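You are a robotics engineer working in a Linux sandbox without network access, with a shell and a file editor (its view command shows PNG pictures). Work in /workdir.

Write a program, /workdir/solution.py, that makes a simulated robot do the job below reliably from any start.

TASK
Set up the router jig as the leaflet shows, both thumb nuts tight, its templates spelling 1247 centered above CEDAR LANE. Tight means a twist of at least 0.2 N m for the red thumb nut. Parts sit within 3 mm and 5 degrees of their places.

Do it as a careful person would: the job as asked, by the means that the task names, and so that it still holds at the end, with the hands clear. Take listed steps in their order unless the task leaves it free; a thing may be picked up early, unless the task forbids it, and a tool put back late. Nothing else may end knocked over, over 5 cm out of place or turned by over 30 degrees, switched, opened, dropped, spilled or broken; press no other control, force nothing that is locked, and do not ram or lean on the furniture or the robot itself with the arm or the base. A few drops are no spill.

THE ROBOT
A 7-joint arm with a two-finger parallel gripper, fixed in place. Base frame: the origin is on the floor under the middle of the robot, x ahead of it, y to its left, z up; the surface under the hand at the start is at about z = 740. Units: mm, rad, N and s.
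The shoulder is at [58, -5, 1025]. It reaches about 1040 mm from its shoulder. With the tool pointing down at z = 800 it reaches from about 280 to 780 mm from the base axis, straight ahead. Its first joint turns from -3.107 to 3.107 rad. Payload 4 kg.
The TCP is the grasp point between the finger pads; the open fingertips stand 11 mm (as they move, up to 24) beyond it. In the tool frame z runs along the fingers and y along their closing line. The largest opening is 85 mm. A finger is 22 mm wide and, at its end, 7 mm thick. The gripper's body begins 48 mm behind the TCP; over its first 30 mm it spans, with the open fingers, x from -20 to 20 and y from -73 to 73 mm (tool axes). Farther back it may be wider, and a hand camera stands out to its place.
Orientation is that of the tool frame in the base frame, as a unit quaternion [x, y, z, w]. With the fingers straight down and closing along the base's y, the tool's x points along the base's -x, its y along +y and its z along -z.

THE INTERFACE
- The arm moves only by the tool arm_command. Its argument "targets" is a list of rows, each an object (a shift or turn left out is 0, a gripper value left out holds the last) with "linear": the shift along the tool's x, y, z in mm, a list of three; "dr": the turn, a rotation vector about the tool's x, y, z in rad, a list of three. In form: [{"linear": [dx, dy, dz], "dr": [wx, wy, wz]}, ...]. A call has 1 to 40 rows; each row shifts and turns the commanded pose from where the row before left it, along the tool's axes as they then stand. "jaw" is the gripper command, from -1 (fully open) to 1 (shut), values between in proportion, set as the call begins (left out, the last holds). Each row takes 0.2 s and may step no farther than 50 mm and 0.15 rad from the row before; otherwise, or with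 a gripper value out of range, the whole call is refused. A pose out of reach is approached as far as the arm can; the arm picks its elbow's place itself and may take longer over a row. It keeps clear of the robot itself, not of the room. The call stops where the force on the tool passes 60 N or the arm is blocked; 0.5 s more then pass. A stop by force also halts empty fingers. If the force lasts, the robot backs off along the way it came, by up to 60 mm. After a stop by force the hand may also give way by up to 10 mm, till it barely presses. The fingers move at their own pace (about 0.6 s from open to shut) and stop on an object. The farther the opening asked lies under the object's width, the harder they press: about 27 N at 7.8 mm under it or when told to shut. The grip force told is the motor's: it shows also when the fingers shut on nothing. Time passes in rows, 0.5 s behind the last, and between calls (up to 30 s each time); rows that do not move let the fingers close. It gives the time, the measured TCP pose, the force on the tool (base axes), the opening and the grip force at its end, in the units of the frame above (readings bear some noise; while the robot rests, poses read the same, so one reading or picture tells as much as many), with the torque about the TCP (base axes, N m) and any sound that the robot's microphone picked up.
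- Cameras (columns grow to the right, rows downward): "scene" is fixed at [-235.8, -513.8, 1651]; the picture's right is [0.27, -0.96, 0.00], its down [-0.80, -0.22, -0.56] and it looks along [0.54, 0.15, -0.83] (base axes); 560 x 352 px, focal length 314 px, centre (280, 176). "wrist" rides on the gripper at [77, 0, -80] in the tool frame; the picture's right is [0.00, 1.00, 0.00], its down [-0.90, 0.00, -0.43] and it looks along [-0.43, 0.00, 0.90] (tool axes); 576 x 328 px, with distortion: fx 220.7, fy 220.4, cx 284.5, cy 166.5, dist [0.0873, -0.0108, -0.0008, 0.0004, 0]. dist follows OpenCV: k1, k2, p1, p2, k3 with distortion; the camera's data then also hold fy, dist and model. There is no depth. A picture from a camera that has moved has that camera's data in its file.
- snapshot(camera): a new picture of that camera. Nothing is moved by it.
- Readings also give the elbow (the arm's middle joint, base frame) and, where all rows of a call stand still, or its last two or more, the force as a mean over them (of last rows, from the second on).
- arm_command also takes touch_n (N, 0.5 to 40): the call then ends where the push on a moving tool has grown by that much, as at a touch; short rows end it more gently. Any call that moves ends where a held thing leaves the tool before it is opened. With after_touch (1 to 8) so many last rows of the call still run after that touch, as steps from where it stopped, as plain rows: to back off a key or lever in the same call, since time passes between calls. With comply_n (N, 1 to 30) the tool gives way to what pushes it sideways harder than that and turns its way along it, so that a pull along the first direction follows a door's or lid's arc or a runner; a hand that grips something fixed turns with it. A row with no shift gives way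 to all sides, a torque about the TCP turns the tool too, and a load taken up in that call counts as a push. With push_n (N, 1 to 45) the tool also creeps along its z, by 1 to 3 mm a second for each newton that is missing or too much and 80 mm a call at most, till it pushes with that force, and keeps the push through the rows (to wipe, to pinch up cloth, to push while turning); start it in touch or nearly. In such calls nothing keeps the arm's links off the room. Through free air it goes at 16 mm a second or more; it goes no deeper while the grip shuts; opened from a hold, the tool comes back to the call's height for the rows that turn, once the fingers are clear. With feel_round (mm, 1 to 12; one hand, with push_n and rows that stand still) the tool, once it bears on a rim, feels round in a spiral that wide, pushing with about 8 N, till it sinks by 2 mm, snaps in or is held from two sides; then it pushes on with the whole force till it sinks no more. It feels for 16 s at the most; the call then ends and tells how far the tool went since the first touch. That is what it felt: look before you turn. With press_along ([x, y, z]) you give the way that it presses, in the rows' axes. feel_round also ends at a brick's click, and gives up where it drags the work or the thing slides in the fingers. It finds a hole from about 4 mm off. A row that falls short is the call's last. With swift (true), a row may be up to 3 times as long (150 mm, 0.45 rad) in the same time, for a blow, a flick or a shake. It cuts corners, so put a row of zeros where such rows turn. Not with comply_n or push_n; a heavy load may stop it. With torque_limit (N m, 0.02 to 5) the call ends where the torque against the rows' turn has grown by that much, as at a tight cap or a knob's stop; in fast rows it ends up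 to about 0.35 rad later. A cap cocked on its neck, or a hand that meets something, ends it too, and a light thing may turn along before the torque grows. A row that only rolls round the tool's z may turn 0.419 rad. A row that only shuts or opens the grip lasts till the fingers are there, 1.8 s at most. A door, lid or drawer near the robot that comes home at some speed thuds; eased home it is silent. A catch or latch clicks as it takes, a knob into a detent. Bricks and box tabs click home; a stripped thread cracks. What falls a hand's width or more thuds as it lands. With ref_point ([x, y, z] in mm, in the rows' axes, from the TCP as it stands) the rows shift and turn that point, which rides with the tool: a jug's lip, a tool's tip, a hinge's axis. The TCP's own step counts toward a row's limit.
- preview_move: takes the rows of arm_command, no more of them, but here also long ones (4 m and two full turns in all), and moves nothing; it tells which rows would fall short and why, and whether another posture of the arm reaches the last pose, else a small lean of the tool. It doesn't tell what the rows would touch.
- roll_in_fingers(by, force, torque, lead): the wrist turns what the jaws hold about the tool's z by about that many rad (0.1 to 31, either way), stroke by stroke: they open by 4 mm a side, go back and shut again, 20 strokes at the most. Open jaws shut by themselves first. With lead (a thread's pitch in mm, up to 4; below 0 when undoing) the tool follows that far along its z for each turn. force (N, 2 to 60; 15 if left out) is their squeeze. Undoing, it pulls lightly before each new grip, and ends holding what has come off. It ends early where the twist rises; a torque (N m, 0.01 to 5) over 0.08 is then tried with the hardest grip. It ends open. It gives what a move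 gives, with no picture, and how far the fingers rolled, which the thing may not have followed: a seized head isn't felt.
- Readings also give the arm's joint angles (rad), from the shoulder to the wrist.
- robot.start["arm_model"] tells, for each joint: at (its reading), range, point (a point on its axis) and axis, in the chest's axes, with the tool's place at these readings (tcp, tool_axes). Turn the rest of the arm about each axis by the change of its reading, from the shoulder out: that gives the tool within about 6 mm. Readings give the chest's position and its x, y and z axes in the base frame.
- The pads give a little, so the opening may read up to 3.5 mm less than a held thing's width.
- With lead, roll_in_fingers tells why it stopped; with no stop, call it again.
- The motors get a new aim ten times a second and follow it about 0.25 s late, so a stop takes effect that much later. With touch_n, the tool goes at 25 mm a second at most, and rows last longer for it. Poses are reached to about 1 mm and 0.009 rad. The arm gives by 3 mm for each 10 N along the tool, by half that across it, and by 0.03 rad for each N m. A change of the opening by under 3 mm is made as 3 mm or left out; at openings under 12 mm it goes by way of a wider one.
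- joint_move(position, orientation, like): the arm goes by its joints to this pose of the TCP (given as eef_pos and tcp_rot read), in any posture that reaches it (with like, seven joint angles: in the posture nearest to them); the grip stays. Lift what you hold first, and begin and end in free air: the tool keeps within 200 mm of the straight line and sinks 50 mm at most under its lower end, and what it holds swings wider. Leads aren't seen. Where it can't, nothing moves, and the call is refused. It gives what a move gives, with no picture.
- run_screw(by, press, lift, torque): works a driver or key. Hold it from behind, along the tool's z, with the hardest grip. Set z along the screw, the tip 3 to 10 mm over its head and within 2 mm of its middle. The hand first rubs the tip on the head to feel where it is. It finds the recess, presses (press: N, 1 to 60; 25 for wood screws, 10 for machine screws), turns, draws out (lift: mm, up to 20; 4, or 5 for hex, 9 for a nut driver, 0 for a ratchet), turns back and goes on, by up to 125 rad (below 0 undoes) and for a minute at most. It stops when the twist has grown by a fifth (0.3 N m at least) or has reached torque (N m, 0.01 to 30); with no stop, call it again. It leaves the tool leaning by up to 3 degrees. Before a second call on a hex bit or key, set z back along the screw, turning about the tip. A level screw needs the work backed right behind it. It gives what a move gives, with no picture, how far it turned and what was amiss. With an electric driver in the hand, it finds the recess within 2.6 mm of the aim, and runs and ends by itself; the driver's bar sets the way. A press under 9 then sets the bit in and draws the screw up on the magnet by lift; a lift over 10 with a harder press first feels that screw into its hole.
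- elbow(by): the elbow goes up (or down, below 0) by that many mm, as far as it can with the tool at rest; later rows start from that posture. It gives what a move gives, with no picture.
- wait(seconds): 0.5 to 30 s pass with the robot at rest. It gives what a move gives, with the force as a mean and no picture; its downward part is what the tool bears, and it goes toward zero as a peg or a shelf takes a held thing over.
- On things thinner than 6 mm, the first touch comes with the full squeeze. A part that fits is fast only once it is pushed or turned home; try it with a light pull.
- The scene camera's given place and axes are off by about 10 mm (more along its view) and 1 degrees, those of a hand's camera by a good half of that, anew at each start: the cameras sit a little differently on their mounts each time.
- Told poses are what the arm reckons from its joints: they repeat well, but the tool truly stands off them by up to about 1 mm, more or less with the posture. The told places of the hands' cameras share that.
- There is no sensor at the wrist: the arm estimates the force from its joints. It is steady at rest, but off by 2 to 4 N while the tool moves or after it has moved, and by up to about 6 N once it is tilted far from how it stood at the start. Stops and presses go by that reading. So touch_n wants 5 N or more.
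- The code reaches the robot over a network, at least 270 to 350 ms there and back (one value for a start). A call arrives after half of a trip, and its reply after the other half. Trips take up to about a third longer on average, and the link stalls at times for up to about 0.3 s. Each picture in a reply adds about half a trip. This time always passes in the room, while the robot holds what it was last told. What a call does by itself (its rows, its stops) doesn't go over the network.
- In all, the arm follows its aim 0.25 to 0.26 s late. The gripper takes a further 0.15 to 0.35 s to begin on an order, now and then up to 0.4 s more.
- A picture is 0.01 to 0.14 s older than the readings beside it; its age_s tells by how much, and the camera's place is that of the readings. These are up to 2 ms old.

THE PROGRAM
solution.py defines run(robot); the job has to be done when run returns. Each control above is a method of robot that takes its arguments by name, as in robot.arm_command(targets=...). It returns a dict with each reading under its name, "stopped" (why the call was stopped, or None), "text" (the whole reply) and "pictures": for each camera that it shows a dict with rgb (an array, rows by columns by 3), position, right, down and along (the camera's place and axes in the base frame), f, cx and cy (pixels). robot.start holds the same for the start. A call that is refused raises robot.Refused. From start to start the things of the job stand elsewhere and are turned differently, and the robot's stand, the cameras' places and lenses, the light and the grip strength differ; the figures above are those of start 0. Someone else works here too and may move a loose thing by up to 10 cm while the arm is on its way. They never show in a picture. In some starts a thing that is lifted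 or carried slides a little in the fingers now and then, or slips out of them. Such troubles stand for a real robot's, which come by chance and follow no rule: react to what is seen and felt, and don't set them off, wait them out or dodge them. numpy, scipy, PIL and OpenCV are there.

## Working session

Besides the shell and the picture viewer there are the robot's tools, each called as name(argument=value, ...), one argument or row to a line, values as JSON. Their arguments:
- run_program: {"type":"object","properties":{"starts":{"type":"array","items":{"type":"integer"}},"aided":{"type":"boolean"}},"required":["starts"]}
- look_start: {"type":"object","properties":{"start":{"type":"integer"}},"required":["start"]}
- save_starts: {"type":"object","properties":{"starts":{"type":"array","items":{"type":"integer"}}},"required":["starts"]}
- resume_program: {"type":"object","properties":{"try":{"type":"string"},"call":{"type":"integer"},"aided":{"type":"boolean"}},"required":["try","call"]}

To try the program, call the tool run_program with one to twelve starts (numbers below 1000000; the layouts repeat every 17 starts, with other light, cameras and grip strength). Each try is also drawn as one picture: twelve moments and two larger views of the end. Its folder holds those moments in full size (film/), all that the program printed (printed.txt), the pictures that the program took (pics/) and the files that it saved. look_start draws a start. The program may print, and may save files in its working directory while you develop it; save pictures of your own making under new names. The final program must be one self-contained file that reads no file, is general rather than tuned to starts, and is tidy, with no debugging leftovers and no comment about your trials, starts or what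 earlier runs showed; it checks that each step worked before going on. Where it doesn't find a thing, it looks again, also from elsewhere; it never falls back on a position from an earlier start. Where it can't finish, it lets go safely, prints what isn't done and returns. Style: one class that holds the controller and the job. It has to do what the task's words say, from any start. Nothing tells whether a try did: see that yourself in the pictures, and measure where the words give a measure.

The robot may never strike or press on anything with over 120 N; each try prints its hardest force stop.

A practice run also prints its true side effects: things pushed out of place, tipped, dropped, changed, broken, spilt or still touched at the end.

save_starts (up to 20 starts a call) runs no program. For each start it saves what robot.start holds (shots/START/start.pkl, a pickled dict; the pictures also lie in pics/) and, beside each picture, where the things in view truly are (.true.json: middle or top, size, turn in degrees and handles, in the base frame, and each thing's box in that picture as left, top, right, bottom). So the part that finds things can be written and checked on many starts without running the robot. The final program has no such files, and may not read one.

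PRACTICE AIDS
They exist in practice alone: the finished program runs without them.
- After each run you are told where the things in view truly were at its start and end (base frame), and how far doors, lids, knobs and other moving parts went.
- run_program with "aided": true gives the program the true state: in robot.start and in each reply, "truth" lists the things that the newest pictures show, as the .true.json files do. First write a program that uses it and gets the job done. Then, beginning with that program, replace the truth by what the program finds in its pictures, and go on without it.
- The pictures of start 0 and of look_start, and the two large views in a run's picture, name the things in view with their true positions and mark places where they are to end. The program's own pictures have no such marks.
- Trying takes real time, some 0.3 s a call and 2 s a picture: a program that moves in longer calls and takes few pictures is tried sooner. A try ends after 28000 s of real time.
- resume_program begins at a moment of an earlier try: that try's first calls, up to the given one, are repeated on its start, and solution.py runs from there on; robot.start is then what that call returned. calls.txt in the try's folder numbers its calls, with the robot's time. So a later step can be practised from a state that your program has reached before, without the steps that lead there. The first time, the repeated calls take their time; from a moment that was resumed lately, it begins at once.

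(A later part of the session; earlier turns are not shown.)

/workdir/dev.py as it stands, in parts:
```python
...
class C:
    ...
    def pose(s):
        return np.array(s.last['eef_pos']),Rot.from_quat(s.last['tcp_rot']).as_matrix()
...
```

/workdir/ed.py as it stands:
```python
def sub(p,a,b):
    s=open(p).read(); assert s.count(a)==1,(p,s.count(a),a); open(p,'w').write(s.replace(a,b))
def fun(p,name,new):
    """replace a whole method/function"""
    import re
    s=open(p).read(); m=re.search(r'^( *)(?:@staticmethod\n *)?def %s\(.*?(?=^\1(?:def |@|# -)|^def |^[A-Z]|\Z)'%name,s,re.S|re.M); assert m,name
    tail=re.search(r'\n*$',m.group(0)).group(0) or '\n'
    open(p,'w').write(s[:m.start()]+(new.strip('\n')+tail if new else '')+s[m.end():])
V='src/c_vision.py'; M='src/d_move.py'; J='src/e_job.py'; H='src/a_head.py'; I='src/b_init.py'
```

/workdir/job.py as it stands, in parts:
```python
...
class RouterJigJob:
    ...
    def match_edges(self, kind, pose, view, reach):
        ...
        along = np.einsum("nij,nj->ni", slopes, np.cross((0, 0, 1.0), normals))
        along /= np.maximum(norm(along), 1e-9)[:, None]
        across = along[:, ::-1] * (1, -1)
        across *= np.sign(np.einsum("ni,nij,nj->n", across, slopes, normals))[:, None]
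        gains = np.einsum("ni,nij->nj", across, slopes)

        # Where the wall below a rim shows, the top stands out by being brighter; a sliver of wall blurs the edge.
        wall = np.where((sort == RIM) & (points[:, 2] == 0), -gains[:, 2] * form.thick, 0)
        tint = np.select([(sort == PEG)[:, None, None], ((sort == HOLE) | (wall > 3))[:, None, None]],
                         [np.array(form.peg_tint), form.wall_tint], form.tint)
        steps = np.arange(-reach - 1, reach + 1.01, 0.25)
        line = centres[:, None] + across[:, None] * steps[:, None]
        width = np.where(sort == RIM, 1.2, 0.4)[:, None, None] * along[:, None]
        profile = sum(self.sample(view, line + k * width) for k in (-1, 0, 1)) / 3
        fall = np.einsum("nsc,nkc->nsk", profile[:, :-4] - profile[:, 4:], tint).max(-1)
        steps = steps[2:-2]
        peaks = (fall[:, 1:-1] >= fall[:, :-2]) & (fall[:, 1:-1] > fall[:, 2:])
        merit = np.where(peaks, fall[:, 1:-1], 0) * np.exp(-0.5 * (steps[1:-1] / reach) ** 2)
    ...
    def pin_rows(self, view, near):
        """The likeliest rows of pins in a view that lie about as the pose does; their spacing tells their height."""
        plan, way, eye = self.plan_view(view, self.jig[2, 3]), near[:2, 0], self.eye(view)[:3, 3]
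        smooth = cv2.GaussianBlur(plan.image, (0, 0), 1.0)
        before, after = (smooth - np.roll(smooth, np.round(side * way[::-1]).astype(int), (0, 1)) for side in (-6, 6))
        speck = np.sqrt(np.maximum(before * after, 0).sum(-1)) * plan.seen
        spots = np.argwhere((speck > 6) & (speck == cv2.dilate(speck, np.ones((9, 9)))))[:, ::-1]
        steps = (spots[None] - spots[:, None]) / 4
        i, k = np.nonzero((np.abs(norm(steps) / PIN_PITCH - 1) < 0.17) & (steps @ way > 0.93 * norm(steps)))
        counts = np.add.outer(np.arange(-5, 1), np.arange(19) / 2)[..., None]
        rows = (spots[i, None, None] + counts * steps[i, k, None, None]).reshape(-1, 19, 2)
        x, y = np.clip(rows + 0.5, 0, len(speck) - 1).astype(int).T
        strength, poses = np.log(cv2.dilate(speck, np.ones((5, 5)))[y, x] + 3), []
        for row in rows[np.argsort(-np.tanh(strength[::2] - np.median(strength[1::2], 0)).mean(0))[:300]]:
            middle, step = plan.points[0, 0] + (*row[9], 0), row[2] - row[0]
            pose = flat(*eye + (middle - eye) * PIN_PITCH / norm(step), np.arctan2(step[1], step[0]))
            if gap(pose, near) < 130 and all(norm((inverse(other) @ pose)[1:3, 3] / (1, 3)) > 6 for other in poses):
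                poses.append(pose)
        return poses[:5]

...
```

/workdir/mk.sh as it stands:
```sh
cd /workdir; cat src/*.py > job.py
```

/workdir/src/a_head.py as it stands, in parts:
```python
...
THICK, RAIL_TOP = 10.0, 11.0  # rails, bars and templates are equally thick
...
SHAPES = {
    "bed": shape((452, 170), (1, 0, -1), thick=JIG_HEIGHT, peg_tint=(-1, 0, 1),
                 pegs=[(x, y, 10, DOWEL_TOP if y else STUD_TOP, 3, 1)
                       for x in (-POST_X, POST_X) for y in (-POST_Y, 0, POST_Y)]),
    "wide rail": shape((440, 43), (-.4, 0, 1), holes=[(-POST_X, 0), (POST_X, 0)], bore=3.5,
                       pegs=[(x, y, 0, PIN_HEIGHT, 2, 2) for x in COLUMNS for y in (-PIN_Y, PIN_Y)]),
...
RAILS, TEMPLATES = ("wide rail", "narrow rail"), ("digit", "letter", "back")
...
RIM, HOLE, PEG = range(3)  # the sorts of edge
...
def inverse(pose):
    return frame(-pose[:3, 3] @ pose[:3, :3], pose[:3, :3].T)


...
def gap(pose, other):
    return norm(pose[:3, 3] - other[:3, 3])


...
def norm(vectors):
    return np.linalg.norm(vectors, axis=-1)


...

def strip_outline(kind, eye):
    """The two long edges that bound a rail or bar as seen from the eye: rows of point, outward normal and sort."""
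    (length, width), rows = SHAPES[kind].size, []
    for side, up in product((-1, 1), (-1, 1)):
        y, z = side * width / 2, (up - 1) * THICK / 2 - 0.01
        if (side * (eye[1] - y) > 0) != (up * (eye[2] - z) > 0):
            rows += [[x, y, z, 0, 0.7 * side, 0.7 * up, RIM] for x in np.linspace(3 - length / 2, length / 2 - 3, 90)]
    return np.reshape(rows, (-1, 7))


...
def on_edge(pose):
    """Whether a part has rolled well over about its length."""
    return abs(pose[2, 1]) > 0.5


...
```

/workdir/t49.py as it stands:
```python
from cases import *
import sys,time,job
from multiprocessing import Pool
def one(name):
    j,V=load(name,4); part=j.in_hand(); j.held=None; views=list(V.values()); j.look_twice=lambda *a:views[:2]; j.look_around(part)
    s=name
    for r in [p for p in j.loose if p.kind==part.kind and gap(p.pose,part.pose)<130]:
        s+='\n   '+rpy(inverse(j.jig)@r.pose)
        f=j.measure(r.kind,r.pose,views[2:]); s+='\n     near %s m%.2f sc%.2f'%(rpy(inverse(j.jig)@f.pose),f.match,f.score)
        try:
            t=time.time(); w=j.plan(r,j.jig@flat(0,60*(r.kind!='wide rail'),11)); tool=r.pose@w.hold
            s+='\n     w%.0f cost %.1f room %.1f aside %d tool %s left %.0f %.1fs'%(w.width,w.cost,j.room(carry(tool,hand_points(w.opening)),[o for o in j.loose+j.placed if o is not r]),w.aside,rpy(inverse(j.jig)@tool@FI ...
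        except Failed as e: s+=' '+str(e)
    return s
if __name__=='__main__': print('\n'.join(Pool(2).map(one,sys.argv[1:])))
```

View /workdir/v/a.png

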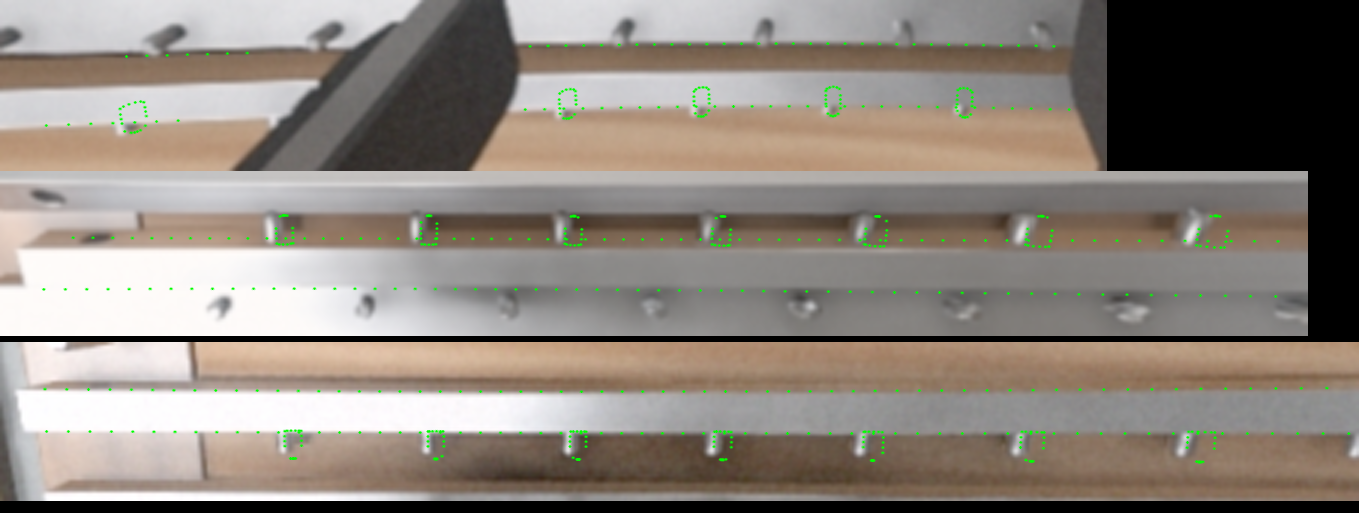

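```bash
cd /workdir; cat > p4.py <<'E'
from ed import *
fun(H,'strip_outline','''def upper_edges(kind, pose):
    """The long edges of what faces upward on a rail or bar that has rolled: rows of point, outward normal and sort."""
    length, width = SHAPES[kind].size
    return np.array([[x, side * width / 2, (up - 1) * THICK / 2 - 0.01, 0, 0.7 * side, 0.7 * up, RIM]
                     for side, up in product((-1, 1), (-1, 1)) if (side * pose[2, 1] > 0.5) != (up * pose[2, 2] > 0.5)
                     for x in np.linspace(3 - length / 2, length / 2 - 3, 90)])
''')
sub(H,'strip_outline(kind, eye)','upper_edges(kind, pose)')
sub(V,'''        tint = np.select([(sort == PEG)[:, None, None], ((sort == HOLE) | (wall > 3))[:, None, None]],
                         [np.array(form.peg_tint), form.wall_tint], form.tint)''','''        peg_tint = form.tint if on_edge(pose) and kind in RAILS else np.array(form.peg_tint)
        tint = np.select([(sort == PEG)[:, None, None], ((sort == HOLE) | (wall > 3))[:, None, None]],
                         [peg_tint, form.wall_tint], form.tint)''')
sub(V,'if gap(pose, near) < 130 and all(norm((inverse(other) @ pose)[1:3, 3] / (1, 3)) > 6 for other in poses):\n                poses.append(pose)','''if norm((inverse(near) @ pose)[:2, 3] / (100, 200)) < 1:
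                poses += [pose] * all(norm((inverse(other) @ pose)[1:3, 3] / (1, 3)) > 6 for other in poses)''')
E
python3 p4.py; sh mk.sh; sed -i 's/gap(p.pose,part.pose)<130/gap(p.pose,part.pose)<170/; s/j.look_around(part)/j.loose=[p for p in j.loose if abs((inverse(j.jig)@p.pose)[0,3])<100 or p.kind not in RAILS]; j.look_around(part)/' t49.py;  C="300_157 301_151 304_58 308_54 310_133 311_106 347_82 351_58 354_114 382_82"; OMP_NUM_THREADS=1 python3 t49.py $C | sed -E 's/(yaw|pitch|roll) //g'
```

```text
300_157
   (-4.70 15.90 26.86 -0.30 0.62 -46.22)
     near (-4.61 14.55 24.88 0.03 0.21 -58.92) m0.49 sc0.42
     w40 cost 11.5 room 27.2 aside 1 tool (-4.38 29.44 49.38 89.74 3.25 0.62) left 0 0.0s
301_151
   (12.59 31.26 11.57 179.86 -0.06 100.16)
     near (12.27 32.00 9.53 179.80 -0.09 93.58) m0.59 sc0.79
     w40 cost 22.4 room 3.9 aside 1 tool (12.65 48.36 27.27 89.87 14.22 0.06) left 32 0.0s
304_58
   (48.46 -88.85 4.04 0.27 0.89 95.33)
     near (47.67 -85.94 11.99 0.10 0.13 99.19) m0.47 sc0.17
     w40 cost 18.9 room 18.1 aside 1 tool (49.07 -111.01 36.87 -90.12 23.71 -0.97) left 17 0.1s
308_54
   (-9.99 -81.83 -20.75 -179.99 -0.12 70.36)
     near (-8.89 -88.60 -21.97 -179.99 -0.05 82.38) m0.49 sc0.98
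     w40 cost 31.5 room -3.0 aside 1 tool (-9.91 -75.59 18.37 90.00 -1.26 0.12) left 17 0.2s
310_133
   (11.84 -103.10 -28.37 -0.11 0.02 -16.68)
     near (12.27 -102.76 -28.26 -0.24 0.02 -0.00) m0.54 sc0.62
     w40 cost 11.5 room 2.6 aside 1 tool (11.84 -104.91 -3.08 89.90 16.68 0.03) left 0 0.4s
   (-19.94 -38.53 8.70 -179.49 -0.08 -82.52)
     near (-20.04 -38.46 7.39 -179.60 -0.04 -87.93) m0.55 sc0.78
     w40 cost 17.9 room 5.8 aside 1 tool (-19.77 -55.08 28.77 -89.50 10.90 -0.09) left 17 0.0s
311_106
   (-0.24 37.67 9.28 -179.68 0.07 -82.66)
     near (0.22 37.59 7.76 -179.68 -0.03 -84.68) m0.69 sc0.98
     w10 cost 25.9 room 3.9 aside 1 tool (-0.31 45.50 30.95 0.32 -0.07 -7.34) left 50 0.1s
347_82
   (-12.36 -242.37 -12.41 -2.48 -0.02 -0.00)
     near (-13.11 -242.13 -11.92 -2.41 -0.01 0.00) m0.80 sc0.91
     w14 cost 0.6 room 19.4 aside 0 tool (-12.37 -242.37 3.09 177.52 0.02 0.00) left 0 0.1s
351_58
   (-7.80 -107.73 -15.01 179.95 0.02 -42.16)
     near (-1.77 -107.41 -15.85 179.68 2.93 -41.32) m0.54 sc0.48
     w40 cost 11.7 room 10.9 aside 1 tool (-7.81 -107.04 19.83 -90.05 -0.81 0.02) left 0 0.1s
354_114
   (-12.66 -7.95 25.44 -179.95 0.16 37.58)
     near (-12.66 -7.95 25.44 -179.95 0.03 -0.00) m0.00 sc0.00
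     w40 cost 11.7 room 27.5 aside 1 tool (-12.73 2.06 49.75 90.06 -5.39 -0.16) left 0 0.1s
382_82
   (4.45 34.32 11.44 -179.97 0.22 115.59)
     near (4.77 36.86 7.93 179.98 -0.06 90.73) m0.70 sc0.98
     w10 cost 29.1 room 1.5 aside 1 tool (-2.73 39.07 32.90 7.65 -15.68 -26.66) left 50 0.0s
```

```bash
cd /workdir && sh mk.sh && wc -l src/*.py job.py && awk 'length>120{print FILENAME": "FNR": "length}' src/*.py; cat solution.py; cat stress3.py; cat res.sh sm.sh lv.sh
```

```text
   460 src/a_head.py
    24 src/b_init.py
   408 src/c_vision.py
   272 src/d_move.py
   397 src/e_job.py
     4 src/z_run.py
  1565 job.py
  3130 total
src/a_head.py: 392: 121
src/e_job.py: 113: 122
import sys; sys.path.insert(0,'/workdir')
from stress3 import *
def run(robot):
    j=Strips(robot)
    try: j.work()
    except Exception: traceback.print_exc(file=j.out); traceback.print_exc(limit=-2)
    j.checkpoint('end')
"""dev only: lets rails and bars fall on the way, several times each"""
from stress import *
class Strips(Stress):
    other=0; skip=(); times={'wide rail':1,'narrow rail':2,'clamp bar':2}; search=True
    def steps(s): return [x for x in RouterJigJob.steps() if not x.sign and x.kind!='thumb nut']
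    def check_all(s,steps): pass
    def install(s,step):
        s.left=s.times[step.kind]; super().install(step)
    def line_up(s,target,entry):
        s.todrop=s.left>0; s.left-=1
        super().line_up(target,entry)
    def look_over(s,*a,**k):
        s.looks=getattr(s,'looks',0)+1
        if s.looks>60: raise Failed('enough')
        return super().look_over(*a,**k)
    def pick(s,*a):
        s.looks=40; return super().pick(*a)
#!/bin/sh
# res.sh RUN CALL : stub that goes on with the first step whose place is empty
cat > solution.py <<X
import sys; sys.path.insert(0,'/workdir')
from harness import *
def run(robot):
    j=Dev.resume(robot,'$1',$2)
    steps=[s for s in j.steps() if s.kind!='thumb nut' or '$3'=='nut']
    todo=[s for s in steps if not any(gap(p.pose,j.jig@s.place)<8 and p.kind==s.kind for p in j.placed) and (not j.held or (s.kind,s.sign)==(j.held.kind,j.held.sign))]
    try: j.install(todo[0]); print('done',todo[0].kind,todo[0].sign)
    except Exception: traceback.print_exc(file=j.out); traceback.print_exc(limit=-2)
    j.checkpoint('end')
X
#!/bin/sh
# sm.sh NNN : one-line summary + failures of each run in the batch
cd /workdir/runs
for d in $1_start*; do n=${d#*start}
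echo "== $d L$((n%17)) $(grep CHECKPOINT $d/log.txt | tail -1 | cut -d' ' -f2,5,7) sim $(tail -1 $d/calls.txt | cut -d' ' -f2) feel $(grep -c '> feel_round' $d/log.txt) aside $(grep -c '> set_aside' $d/log.txt) around $(grep -c '> look_around' $d/log.txt): $(tail -1 $d/printed.txt | cut -c1-150)"
awk '/CHECKPOINT.*install/{cur=$4" "$5; ck=$2} /^ *#[0-9]/{c=$1} /FAILED/{sub(/^ */,""); sub(/FAILED in [a-z_]* : /,""); k=c; if(k!=last) print "    ck" ck, cur, c, $0; last=k}' $d/log.txt | head -${2:-8}
done
#!/bin/sh
# lv.sh RUN FROM TO [width]: log between two call numbers, terse
awk -v a=$2 -v b=$3 '/^ *#[0-9]+ /{c=substr($1,2)+0} c>=a && c<=b' /workdir/runs/$1/log.txt | sed -E "s/^ *//; s/shares=/s/; s/ target=.*//; s/ q3 .*//; s/ T\[[^]]*\]//; s/arm_command/ac/; s/; the commanded pose is now the measured one//; s/'//g" | grep -v -E "^(< note|> note|> measure|< measure|> locate|#[0-9]+ snap|> settle|< settle|> find|> plan|> pick|> approach|> line_up|> check_grip|> insert|> install|CHECKPOINT|> lower|> release|> turn_nut|FAILED in (update|locate|approach|line_up|check_grip))" | cut -c1-${4:-150}
```

```bash
cd /workdir && cat src/a_head.py src/b_init.py
```

```text
"""Set up the router letter jig: rails, clamp bars, thumb nuts, then 1247 above CEDAR LANE.

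Poses are 4 x 4 matrices in mm. A part's frame lies in the middle of its top face, with z up and y
along the line on which it is gripped. The jig's frame lies in the middle of the bed, level with the
tops of its end blocks, with x along the writing and y toward the leaflet.
"""
from contextlib import suppress
from functools import lru_cache
from itertools import product
from types import SimpleNamespace as Record

import cv2
import numpy as np
from scipy.optimize import least_squares
from scipy.spatial.transform import Rotation

# The words, each with its row (1 is nearer the leaflet) and its first column.
WORDS = (("1247", 1, 3), ("CEDAR", -1, 0), ("LANE", -1, 6))

THICK, RAIL_TOP = 10.0, 11.0  # rails, bars and templates are equally thick
POST_X, POST_Y, STUD_TOP, DOWEL_TOP, BOARD_WIDTH = 205.0, 60.0, 33.0, 20.0, 148.0
PIN_Y, PIN_HEIGHT, PIN_PITCH = 17.0, 7.0, 36.0
COLUMNS = PIN_PITCH * (np.arange(10) - 4.5)
NUT_RADIUS, NUT_HEIGHT, THREAD_PITCH, THREAD_LENGTH = 12.5, 15.0, 1.0, 6.0
TABLE_Z, JIG_HEIGHT, MAT_HEIGHT = 740.0, 38.0, 8.0
JIG_BASE = ((-230, -95, -JIG_HEIGHT), (230, 95, -20))  # two corners

GRIP_DEPTH = 8.5  # of the fingertips under a part's top
CRUISE = STUD_TOP + 14  # the hand and what it holds travel this high over the jig
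HOVER = 40.0  # the hand takes its last look from this far short of a grip
NEAR, FAR = 160.0, 260.0  # heights of the camera for close and for wide views
TOUCH, TIGHT = 6.0, 0.4  # N, N m
SLACK = 2.0  # a part is felt to be seated up to this far over its place
FIRM_DEPTH = 5.0  # a shallower grip only serves to draw a part to a better place
DETOUR = 8.0  # the cost of a grip with which a part can only be set aside
LEANS = (-0.5, 0.95)  # how far the hand can lean just over the bench, camera down and camera up
MOST_ROLL = 0.7  # how far it can roll sideways there
STROKE = (-0.5, np.pi / 2 - 0.5)  # the hand's leans before and after it gives a template a quarter turn
SPAN = 540.0  # the hand stays this near the middle of the jig: furniture may stand past the mats
WIDE_OPEN = 85.0
LEVEL = (20, 20, 3, .0003, .01, .1)  # how far off the pose of something that lies level may be


def shape(size, tint, faces=((0, 0),), thick=THICK, holes=(), bore=0.0, pegs=(), peg_tint=-.5, wall_tint=.5):
    """A kind of thing: level faces of that size, with holes, and round pegs (x, y, foot, top, radius, rounding).

    A tint is a mix of R, G, B in which a face or peg stands out from what lies behind it, or a face from its walls.
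    """
    return Record(size=size, tint=np.reshape(tint, (-1, 3)).astype(float), faces=faces, thick=thick, holes=holes,
                  bore=bore, pegs=np.reshape(pegs, (-1, 6)).astype(float), peg_tint=peg_tint, wall_tint=wall_tint)


GREY, PIN_HOLES = [(-1.5, 0, 1.5), (-.25, -.25, -.25), (.15, .15, .15)], [(0, -21.5), (0, 21.5)]
SHAPES = {
    "bed": shape((452, 170), (1, 0, -1), thick=JIG_HEIGHT, peg_tint=(-1, 0, 1),
                 pegs=[(x, y, 10, DOWEL_TOP if y else STUD_TOP, 3, 1)
                       for x in (-POST_X, POST_X) for y in (-POST_Y, 0, POST_Y)]),
    "wide rail": shape((440, 43), (-.4, 0, 1), holes=[(-POST_X, 0), (POST_X, 0)], bore=3.5,
                       pegs=[(x, y, 0, PIN_HEIGHT, 2, 2) for x in COLUMNS for y in (-PIN_Y, PIN_Y)]),
    "narrow rail": shape((440, 14), (-.4, 0, 1), holes=[(-POST_X, 0), (POST_X, 0)], bore=3.5,
                         pegs=[(x, 0, 0, PIN_HEIGHT, 2, 2) for x in COLUMNS]),
    "clamp bar": shape((150, 24), GREY, holes=[(-POST_Y, 0), (0, 0), (POST_Y, 0)], bore=3.3),
    "thumb nut": shape((2 * NUT_RADIUS,) * 2, (0, 0, 0), faces=(), thick=NUT_HEIGHT, holes=[(0, 0)], bore=3,
                       pegs=[(0, 0, -9.5, 0, NUT_RADIUS, 1), (0, 0, -NUT_HEIGHT, -9.5, 7.5, 0)], peg_tint=(1, -1, 0)),
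    "digit": shape((34, 54), (-1, 0, 1), holes=PIN_HOLES, bore=2.5),
    "letter": shape((34, 54), (1, 0, -1), holes=PIN_HOLES, bore=2.5),
    "back": shape((34, 54), GREY, holes=PIN_HOLES, bore=2.5, wall_tint=1.5 * np.eye(3)),  # a template, face down
}
RAILS, TEMPLATES = ("wide rail", "narrow rail"), ("digit", "letter", "back")
STOCK = {"wide rail": 1, "narrow rail": 2, "clamp bar": 2, "thumb nut": 2}
RIM, HOLE, PEG = range(3)  # the sorts of edge

# The strokes cut into the templates, as runs of x, y in mm.
GLYPHS = {
    "1": [(3.5, 13, 3.5, -13), (2.5, 12, -3, 6.5)],
    "2": [(-6.5, 10.5, -3, 12, 2, 12, 5.5, 9.5, 6.2, 5, 4, 0, -6.5, -11.7, 6.5, -11.7)],
    "4": [(4.5, 13, 4.5, -13), (-1, 7.5, -7.8, -5.3, -1, -5.5), (5, -5.5, 7.8, -5.5)],
    "5": [(5, 12, -5, 12, -6.2, 0), (-1.5, 2, 2, 1.5, 5.5, -1.5, 6.2, -6, 4, -10.5, -1, -12, -6.3, -10.3)],
    "7": [(-6.5, 12, 6, 12, -3.5, -13)],
    "A": [(-9.2, -13, 0, 12.5, 9.2, -13), (-1.2, -6.2, 1.2, -6.2)],
    "C": [(-.7, 11.7, -3, 10.5, -6, 6, -7, 0, -6, -6, -3, -10.5, -.7, -11.7), (4.2, 11.5, 6.5, 10.3),
          (4.2, -11.5, 6.5, -10.3)],
    "D": [(-8.7, 13, -8.7, -13), (-3, 12, 2, 11.5, 6.5, 8, 8.8, 2, 8.8, -2, 6.5, -8, 2, -11.5, -3, -12)],
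    "E": [(-6.2, 13, -6.2, -13), (-.5, 12, 6, 12), (-.5, 0, 5, 0), (-.5, -12, 6, -12)],
    "L": [(-6.2, 13, -6.2, -11.7, 6.5, -11.7)],
    "M": [(-9.5, -13, -9.5, 13), (-8, 12, -2.3, -6.5), (2.3, -6.5, 8, 12), (9.5, 13, 9.5, -13)],
    "N": [(-7.5, 13, -7.5, -13), (-1.9, 5.5, 6.5, -12), (7.5, 13, 7.5, -13)],
    "R": [(-7, 13, -7, -13), (-1.2, 12, 2, 11.5, 5.3, 8.5, 5.8, 4, 3.5, -.5, -1.2, -2), (0, -2, 6.5, -13)],
}


class Failed(Exception):
    """A step that did not work."""


# ---------------------------------------------------------------------------------------- geometry

def frame(position=(0, 0, 0), turn=(0, 0, 0)):
    """A pose from a position and a rotation vector or matrix."""
    pose = np.eye(4)
    turn = np.array(turn, float)
    pose[:3, :3] = turn if turn.ndim == 2 else cv2.Rodrigues(turn)[0]
    pose[:3, 3] = position
    return pose


def flat(x=0.0, y=0.0, z=0.0, yaw=0.0):
    return frame((x, y, z), (0, 0, yaw))


def inverse(pose):
    return frame(-pose[:3, 3] @ pose[:3, :3], pose[:3, :3].T)


def carry(pose, points):
    return np.asarray(points, float) @ pose[:3, :3].T + pose[:3, 3]


def turn_of(pose):
    return Rotation.from_matrix(pose[:3, :3]).as_rotvec()


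def nudged(pose, shift=(0, 0, 0), turn=(0, 0, 0)):
    """The pose shifted along, and turned in place about, the base's axes."""
    return frame(pose[:3, 3] + shift, frame(turn=turn)[:3, :3] @ pose[:3, :3])


def yaw_of(pose):
    return np.arctan2(pose[1, 0], pose[0, 0])


def gap(pose, other):
    return norm(pose[:3, 3] - other[:3, 3])


def wrap(angle):
    return (angle + np.pi) % (2 * np.pi) - np.pi


def norm(vectors):
    return np.linalg.norm(vectors, axis=-1)


def squared_up(axes):
    """The rotation nearest to three rounded axes."""
    u, _, vt = np.linalg.svd(np.array(axes, float).T)
    return u @ vt


def grid(xs, ys, z=0.0):
    x, y = np.meshgrid(xs, ys)
    return np.stack([x, y, np.full_like(x, z, dtype=float)], -1)


def ring(centre, radius, count):
    """Points on a level circle, and their outward normals."""
    angles = np.arange(count) * 2 * np.pi / count
    normals = np.stack([np.cos(angles), np.sin(angles), 0 * angles], -1)
    return np.array([*centre, 0.0]) + radius * normals, normals


def between(start, end, pace=20.0):
    """Poses on the straight way to the end, a row apart."""
    shift, turn = end[:3, 3] - start[:3, 3], turn_of(end @ inverse(start))
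    count = int(max(norm(shift) / pace, norm(turn) / 0.14)) + 1
    return [nudged(start, part * shift, part * turn) for part in np.arange(1, count + 1) / count]


def route(*corners):
    """Rows from corner to corner, with a row of rest at each; legs too short to matter are left out."""
    rows = []
    for corner in corners[1:]:
        start = rows[-1] if rows else corners[0]
        if gap(start, corner) > 2:
            rows += between(start, corner) + [corner]
    return rows


def skin(box, spacing):
    """Points on the faces of a box that is given by two corners."""
    axes = [np.linspace(low, high, int((high - low) / spacing) + 2) for low, high in zip(*box)]
    points = np.stack(np.meshgrid(*axes), -1).reshape(-1, 3)
    return points[np.any((points == box[0]) | (points == box[1]), 1)]


# ------------------------------------------------------------------------------------------ shapes

def face_edges(kind):
    """The level edges of a thing, clear of its corners: rows of point, outward normal and sort."""
    form, rows = SHAPES[kind], []
    for middle in form.faces:
        for axis, side in product((0, 1), (-1, 1)):
            reach, normal = form.size[1 - axis] / 2 - 3, side * np.eye(3)[axis]
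            places = np.linspace(-reach, reach, int(4 * reach ** 0.6))
            if kind == "bed" and axis == 1:  # between the end blocks lies the narrower work board
                rows += [[x, side * BOARD_WIDTH / 2, 0, *normal, RIM] for x in np.linspace(-178, 178, 90)]
                places = np.add.outer((-POST_X, POST_X), np.linspace(-16, 16, 20)).ravel()
            rows += [[*((*middle, 0) + normal * form.size[axis] / 2 + place * np.eye(3)[1 - axis]), *normal, RIM]
                     for place in places]
    for middle in form.holes:
        rows += [[*point, *-normal, HOLE] for point, normal in zip(*ring(middle, form.bore, 16))]
    return np.array(rows)


def peg_outline(peg, eye):
    """The outline of a round peg as seen from the eye: rows of point, outward normal and sort."""
    x, y, foot, top, radius, rounding = peg
    points, normals = ring((x, y), radius, int(4 + 4 * radius))
    facing, rows = np.sum((eye - points) * normals, 1), []
    for z, up, bevel in ((top, 1, rounding), (foot, -1, 0)):
        outward = normals * abs(eye[2] - z) + np.outer(np.abs(facing), (0, 0, up))
        outward /= norm(outward)[:, None]
        rim = points + (0, 0, z) + bevel * (outward - normals - (0, 0, up))
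        rows += list(np.c_[rim, outward, np.full(len(rim), PEG)][(facing > 0) != ((eye[2] - z) * up > 0)])
    away = np.array([x - eye[0], y - eye[1]])
    if norm(away) > 2 * radius:
        for side, z in product((-1, 1), np.linspace(foot, top - rounding, 5)[1:-1]):
            angle = np.arctan2(away[1], away[0]) + side * np.arccos(-radius / norm(away))
            cos, sin = np.cos(angle), np.sin(angle)
            rows.append([x + radius * cos, y + radius * sin, z, cos, sin, 0, PEG])
    return np.reshape(rows, (-1, 7))


def upper_edges(kind, pose):
    """The long edges of what faces upward on a rail or bar that has rolled: rows of point, outward normal and sort."""
    length, width = SHAPES[kind].size
    return np.array([[x, side * width / 2, (up - 1) * THICK / 2 - 0.01, 0, 0.7 * side, 0.7 * up, RIM]
                     for side, up in product((-1, 1), (-1, 1)) if (side * pose[2, 1] > 0.5) != (up * pose[2, 2] > 0.5)
                     for x in np.linspace(3 - length / 2, length / 2 - 3, 90)])


def edges_in_view(kind, eye, pose):
    """The edges of a thing that show well from the eye: rows of point, outward normal and sort."""
    def steep(edges, reach):
        return edges[norm(edges[:, :3] - eye) < reach]

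    pegs = SHAPES[kind].pegs
    outlines = [peg_outline(peg, eye) for peg in pegs]
    if kind in RAILS and on_edge(pose):
        holes = steep(EDGES[kind][EDGES[kind][:, 6] == HOLE], 1.7 * eye[2])
        return steep(np.vstack([upper_edges(kind, pose), holes, *outlines]), 1.7 * eye @ pose[2, :3])
    if kind != "thumb nut":
        edges = steep(np.vstack([EDGES[kind], *outlines]), 1.7 * eye[2])
        if kind == "clamp bar":  # its walls look like its top, so the foot of a wall in view stands in for the rim
            edges[(edges[:, 6] == RIM) & (np.sum((eye - edges[:, :3]) * edges[:, 3:6], 1) > 0), 2] = -THICK
        return edges
    rows = [steep(EDGES[kind], 3 * eye[2]), steep(EDGES[kind] - NUT_HEIGHT * np.eye(7)[2], -3 * eye[2])]
    for outline, (_, _, foot, top, radius, _) in zip(outlines, pegs[::-1]):  # knob and collar hide each other
        rays = outline[:, :3] + np.arange(-30, 30)[:, None, None] * (outline[:, :3] - eye) / norm(eye)
        hidden = (norm(rays[..., :2]) < radius + 1) & (rays[..., 2] > foot - 0.5) & (rays[..., 2] < top + 0.5)
        rows.append(outline[~hidden.any(0)])
    return np.vstack(rows)


def solid_boxes(kind):
    """Boxes, as two corners each, that hold a thing's body and then its pegs."""
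    form = SHAPES[kind]
    x, y = np.divide(form.size, 2)
    return np.array([((-x, -y, -form.thick), (x, y, 0))] + [JIG_BASE] * (kind == "bed")
                    + [((x - r, y - r, min(foot, 0)), (x + r, y + r, top)) for x, y, foot, top, r, _ in form.pegs])


def has_colour(kind, colours):
    """Which of the colours may be those of such a part."""
    red, green, blue = np.moveaxis(colours, -1, 0)
    if kind == "thumb nut":
        return (red > 1.1 * green + 20) & (np.abs(green - blue) < 0.2 * (red - green))
    if kind in ("digit", "letter"):
        warmth = (red - blue) / (colours.max(-1) + 1)
        return warmth < -0.15 if kind == "digit" else warmth > 0.3
    return np.ptp(colours, axis=-1) < 0.25 * (colours.max(-1) + 10)


def lightness(kind, colours):
    """A measure in which a part's top is lighter than its holes; the holes in a grey back show their colour."""
    return colours.min(-1) if kind == "back" else colours.max(-1)


def on_edge(pose):
    """Whether a part has rolled well over about its length."""
    return abs(pose[2, 1]) > 0.5


def holes_of(part):
    return carry(part.pose, [(*hole, 0) for hole in SHAPES[part.kind].holes])


def corners_of(part):
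    return carry(part.pose, list(product(*BOXES[part.kind][0].T)))


def levelled(kind, pose):
    """The pose without any slope of under 3 mm across the part, and along which of x and y that leaves it level."""
    if kind == "thumb nut":
        pose = pose @ flat(yaw=np.arctan2(-pose[2, 1], -pose[2, 0]))
    level = (np.abs(pose[2, :2]) * SHAPES[kind].size < 3) & (abs(pose[2, 2]) > 0.8)
    x, y = pose[2, :2] * level * np.sign(pose[2, 2])
    return pose @ frame(turn=(-y, x, 0)), level


def between_pads(grip, kind, share=1.0):
    """A part's pose in the tool frame, brought by that share to where the two pads square and centre it."""
    side = grip[:3, np.abs(grip[1, :3]).argmax()]
    turn = np.cross(side, (0, np.sign(side[1]), 0))
    if kind == "thumb nut":
        turn = grip[1, 2] * np.cross((0, 1, 0), grip[:3, 2])
    grip = nudged(grip, turn=share * turn)
    return nudged(grip, (0, -share * carry(grip, (0, 0, -THICK / 2))[1], 0))


def uprighted(grip):
    """A part's pose in the tool frame, turned as far as it would be left tipped when the hand sets it down."""
    if abs(grip[1, 2]) > 0.7:  # it is held by its faces
        return grip @ frame(turn=(np.sign(grip[2, 1]) * (np.pi / 2 - MOST_ROLL), 0, 0))
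    lean = np.arctan2(grip[0, 2], -grip[2, 2])
    return nudged(grip, turn=(0, lean - np.clip(lean, *LEANS), 0))


def glyph_face(strokes):
    """A template's face, 1 where it is solid, at 2 pixels a mm over x -14 .. 14 and y -25 .. 25."""
    face = np.full((408, 232), 255, np.uint8)
    for stroke in strokes:
        run = np.round(np.reshape(stroke, (-1, 2)) * 8 + (115.5, 203.5)).astype(np.int32)
        cv2.polylines(face, [run], False, 0, 28)
    face[:97] = face[311:] = 255
    for row in (32, 376):
        cv2.circle(face, (116, row), 20, 0, -1)
    return cv2.GaussianBlur(face.astype(np.float32) / 255, (0, 0), 5)[4::4, 4::4]


def fingertip(opening):
    """How far the fingertips stand beyond the TCP."""
    return float(np.interp(opening, (0, 20, 30, 42, 55, 64, 75, 85), (24, 24, 23.5, 22.3, 20, 18, 14.8, 11)))


def hand_boxes(opening):
    """Boxes in the tool frame, as two corners each, that hold the two fingers, then their links and the palm."""
    half, tip = opening / 2, fingertip(opening)
    boxes = [((-11.3, side * (half - .3), tip - 40), (11.3, side * (half + 7.3), tip + .3)) for side in (-1, 1)]
    for side in (-1, 1):
        boxes += [((-14, side * (half + 6), tip - 45), (14, side * (half + 16), tip - 20)),
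                  ((-20, side * (half + 2), -70), (20, side * (half / 2 + 58), tip - 38))]
    return np.sort(np.array(boxes + [((-20, -45, -80), (20, 45, -48))], float), axis=1)


@lru_cache(maxsize=None)
def hand_points(opening):
    """Points on the hand, its camera and the wrist, in the tool frame."""
    boxes = hand_boxes(opening)
    behind = np.array([((40, -48, -115), (102, 48, -68)), ((-48, -48, -300), (48, 48, -80))], float)
    return np.vstack([skin(box, spacing) for some, spacing in ((boxes[:2], 3), (boxes[2:], 9), (behind, 25))
                      for box in some])


def like_turns(kind):
    """The turns about z that leave a part looking the same."""
    return (0.0,) if kind in TEMPLATES else ANY_TURN if kind == "thumb nut" else (0.0, np.pi)


def righting_grip(part, hold, width, cost=0.0):
    """A grip by which to set a part aside; the more upright the hand, and in the end the part, the better."""
    left, lean = norm(turn_of(hold @ uprighted(inverse(hold)))), norm((part.pose @ hold)[:2, 2])
    return Record(hold=hold, width=width, opening=width + 10, depth=GRIP_DEPTH, aside=True,
                  cost=DETOUR + cost + 20 * left + 4 * lean)


def nut_grips(part):
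    """The ways to grip a nut that has tipped over."""
    width, holds = 2 * NUT_RADIUS, []
    middle, up = carry(part.pose, (0, 0, -THICK / 2)), part.pose[:3, 2]
    floor = middle[2] - THICK / 2 * abs(up[2]) - NUT_RADIUS * norm(up[:2])
    for turn, lean in product(ANY_TURN + np.arctan2(up[1], up[0]), np.linspace(*LEANS, 15)):
        tool = flat(*middle, turn) @ FINGERS_DOWN @ frame(turn=(0, lean, 0)) @ frame((0, 0, 3 - fingertip(width)))
        lowest = middle[2] - 3 * np.cos(lean) - 11.3 * np.sin(abs(lean))
        holds.append(inverse(part.pose) @ nudged(tool, (0, 0, max(0.0, floor + 1.2 - lowest))))
    return [righting_grip(part, hold, width) for hold in holds if abs(hold[2, 1]) < 0.2]


def edge_grips(part):
    """The ways to grip a rail or bar by the two faces of the long edge that is uppermost."""
    edge = frame((0, 0, -THICK / 2), (-np.sign(part.pose[2, 1]) * np.pi / 2, 0, 0))
    holds = [edge @ flat(z=SHAPES[part.kind].size[1] / 2 - GRIP_DEPTH, yaw=turn) @ FINGERS_DOWN
             @ frame(turn=(0, lean, 0)) @ frame((0, 0, -fingertip(THICK))) for turn in (0, np.pi) for lean in (0, .3)]
    return [righting_grip(part, hold, THICK) for hold in holds]


def pin_grips(part):
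    """The ways to lift a rail by the middle two pins of a row."""
    width, ways = PIN_PITCH + 4, []
    for row, turn, lean, shift in product(set(SHAPES[part.kind].pegs[:, 1]), ANY_TURN[3::6], np.arange(-7, 8) / 4,
                                          (0, 5, -5, 9, -9)):
        tips = flat(0, row, 0, turn) @ FINGERS_DOWN @ frame(turn=(0, lean, 0)) @ frame((shift, 0, 4 * np.sin(abs(lean))))
        tips = nudged(tips, (0, 0, 1.2 - carry(tips, list(product((-11.3, 11.3), [0], (0, -20))))[:, 2].min()))
        x, _, z = carry(inverse(tips), [(0, row, z) for z in np.arange(PIN_HEIGHT) + 0.5]).T
        missed = np.sum((np.abs(x) > 10.8) | (z > -0.2))
        if missed < 4 and (part.pose @ tips)[2, 2] < -0.7:
            ways.append(righting_grip(part, tips @ frame((0, 0, -fingertip(width))), width, missed + 0.1 * abs(shift)))
    return ways


def leaning(height, lean):
    """The tool's pose on a template, with the fingertips about that high over what it lies on."""
    tips = flat(z=height - THICK + 1.7) @ FINGERS_DOWN @ frame(turn=(0, lean, 0))
    return tips @ frame((0, 0, -fingertip(SHAPES["back"].size[1])))


def grip_on(part, choice):
    """A choice of grip worked out: the tool's pose on the part, as deep as what the part lies on allows."""
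    form = SHAPES[part.kind]
    width = form.size[not choice.across]
    opening = round(width * np.cos(choice.roll) + THICK * np.sin(abs(choice.roll))) + 2 * choice.play
    axes = flat(z=-THICK / 2, yaw=choice.turn) @ frame((choice.shift, 0, 0), (choice.roll, 0, 0))
    hand = FINGERS_DOWN @ frame(turn=(0, choice.lean, 0)) @ frame((0, 0, -fingertip(width)))
    tips = np.array([carry(axes @ hand, list(product((-11.3, 11.3), (side * width / 2, side * (opening / 2 + 7.3)),
                                                     [fingertip(width)]))) for side in (-1, 1)])
    under = np.clip(tips, *BOXES[part.kind][0]) * (1, 1, 0) - (0, 0, form.thick)
    depth = -tips[:, ::2, 2].min(1).max()
    lift = max(depth - GRIP_DEPTH, 1.2 + ((under - tips) @ part.pose[2, :3]).max())
    return Record(hold=axes @ flat(z=lift) @ hand, width=width, opening=opening, depth=depth - lift,
                  aside=choice.across or depth - lift < FIRM_DEPTH or part.kind == "back",
                  cost=choice.cost + DETOUR * (depth - lift < FIRM_DEPTH))


def grip_choices(kind):
    """The ways to grip a part that lies right side up.

    The hand turns about the part's z, leans about its closing line, rolls about its own x, shifts along
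    the part, and opens by some play on either side. A template may also be gripped across, to set it aside.
    """
    turns = ANY_TURN[::3] if kind in TEMPLATES else like_turns(kind)
    shifts = (0, 3, -3, 6, -6, 9, -9) if kind in TEMPLATES else (0, 12, -12, 24, -24) if kind == "clamp bar" else (0,)
    rolls = (0, .04, -.04, .08, -.08) if kind in TEMPLATES else np.arange(-6, 7) * 0.05
    choices = [Record(turn=turn, lean=lean, roll=roll, shift=shift, play=play,
                      across=kind in TEMPLATES and abs(np.sin(turn)) > 0.5)
               for turn, lean, roll, shift, play in product(turns, (0, .2, -.2, .35, .5, .65), rolls, shifts, (4, 2))]
    for choice in choices:
        choice.cost = (8 * abs(choice.lean) + 15 * abs(choice.roll) + 0.2 * abs(choice.shift) + 0.7 * (4 - choice.play)
                       + DETOUR * choice.across)
    return choices


def ways_to_grip(part):
    if part.kind == "thumb nut" and part.pose[2, 2] < 0.85:
        return nut_grips(part)
    ways = pin_grips(part) if part.kind in RAILS else []
    if on_edge(part.pose) and part.kind not in TEMPLATES:
        ways += edge_grips(part)
    return ways + [grip_on(part, choice) for choice in GRIPS[part.kind] if part.pose[2, 2] > 0.7]


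HALF_TURN, ANY_TURN = flat(yaw=np.pi), np.arange(12) * np.pi / 6
ROLLS = [frame(turn=(roll, 0, 0)) for roll in (0, -.15, .15, -.3, .3)]
GRIPS = {kind: grip_choices(kind) for kind in SHAPES}
EDGES = {kind: face_edges(kind) for kind in SHAPES}
BOXES = {kind: solid_boxes(kind) for kind in SHAPES}
FACES = {sign: glyph_face(strokes) for sign, strokes in GLYPHS.items()}
FACE_POINTS = grid(np.arange(-28, 29) / 2, np.arange(-50, 51) / 2)
FINGERS_DOWN = frame(turn=(np.pi, 0, 0))  # the tool, with the camera on the side of +x


class RouterJigJob:
    """Looks, moves and does the job."""

    def __init__(self, robot):
        self.robot = robot
        self.troubles = (Failed, robot.Refused, np.linalg.LinAlgError)
        self.state = robot.start
        self.arm = robot.start["arm_model"]
        self.chest = np.array(robot.start["chest position"])
        self.aim = self.tool()  # the commanded pose, from which the next rows start
        wrist = robot.start["pictures"]["wrist"]
        camera = frame(wrist["position"], squared_up([wrist[k] for k in ("right", "down", "along")]))
        self.mount = inverse(frame(self.state["eef_pos"], squared_up(self.arm["tool_axes"]))) @ camera
        self.mount_error = np.eye(4)  # from where the hand camera is told to be to where it is
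        self.calibrated = False
        self.balance = np.ones(3, np.float32)  # the gains of red, green and blue
        self.table = TABLE_Z
        self.jig, self.jig_in_doubt = None, False
        self.loose, self.placed = [], []
        self.vacated, self.blocked = [], []  # where parts have lain, and where the fingers got no hold
        self.doubted = None  # the part that a last look has not found
        self.lost = set()  # the signs of templates that have gone astray, and so may lie face down
        self.held = None  # the part in the fingers; its grip is its pose in the tool frame
```

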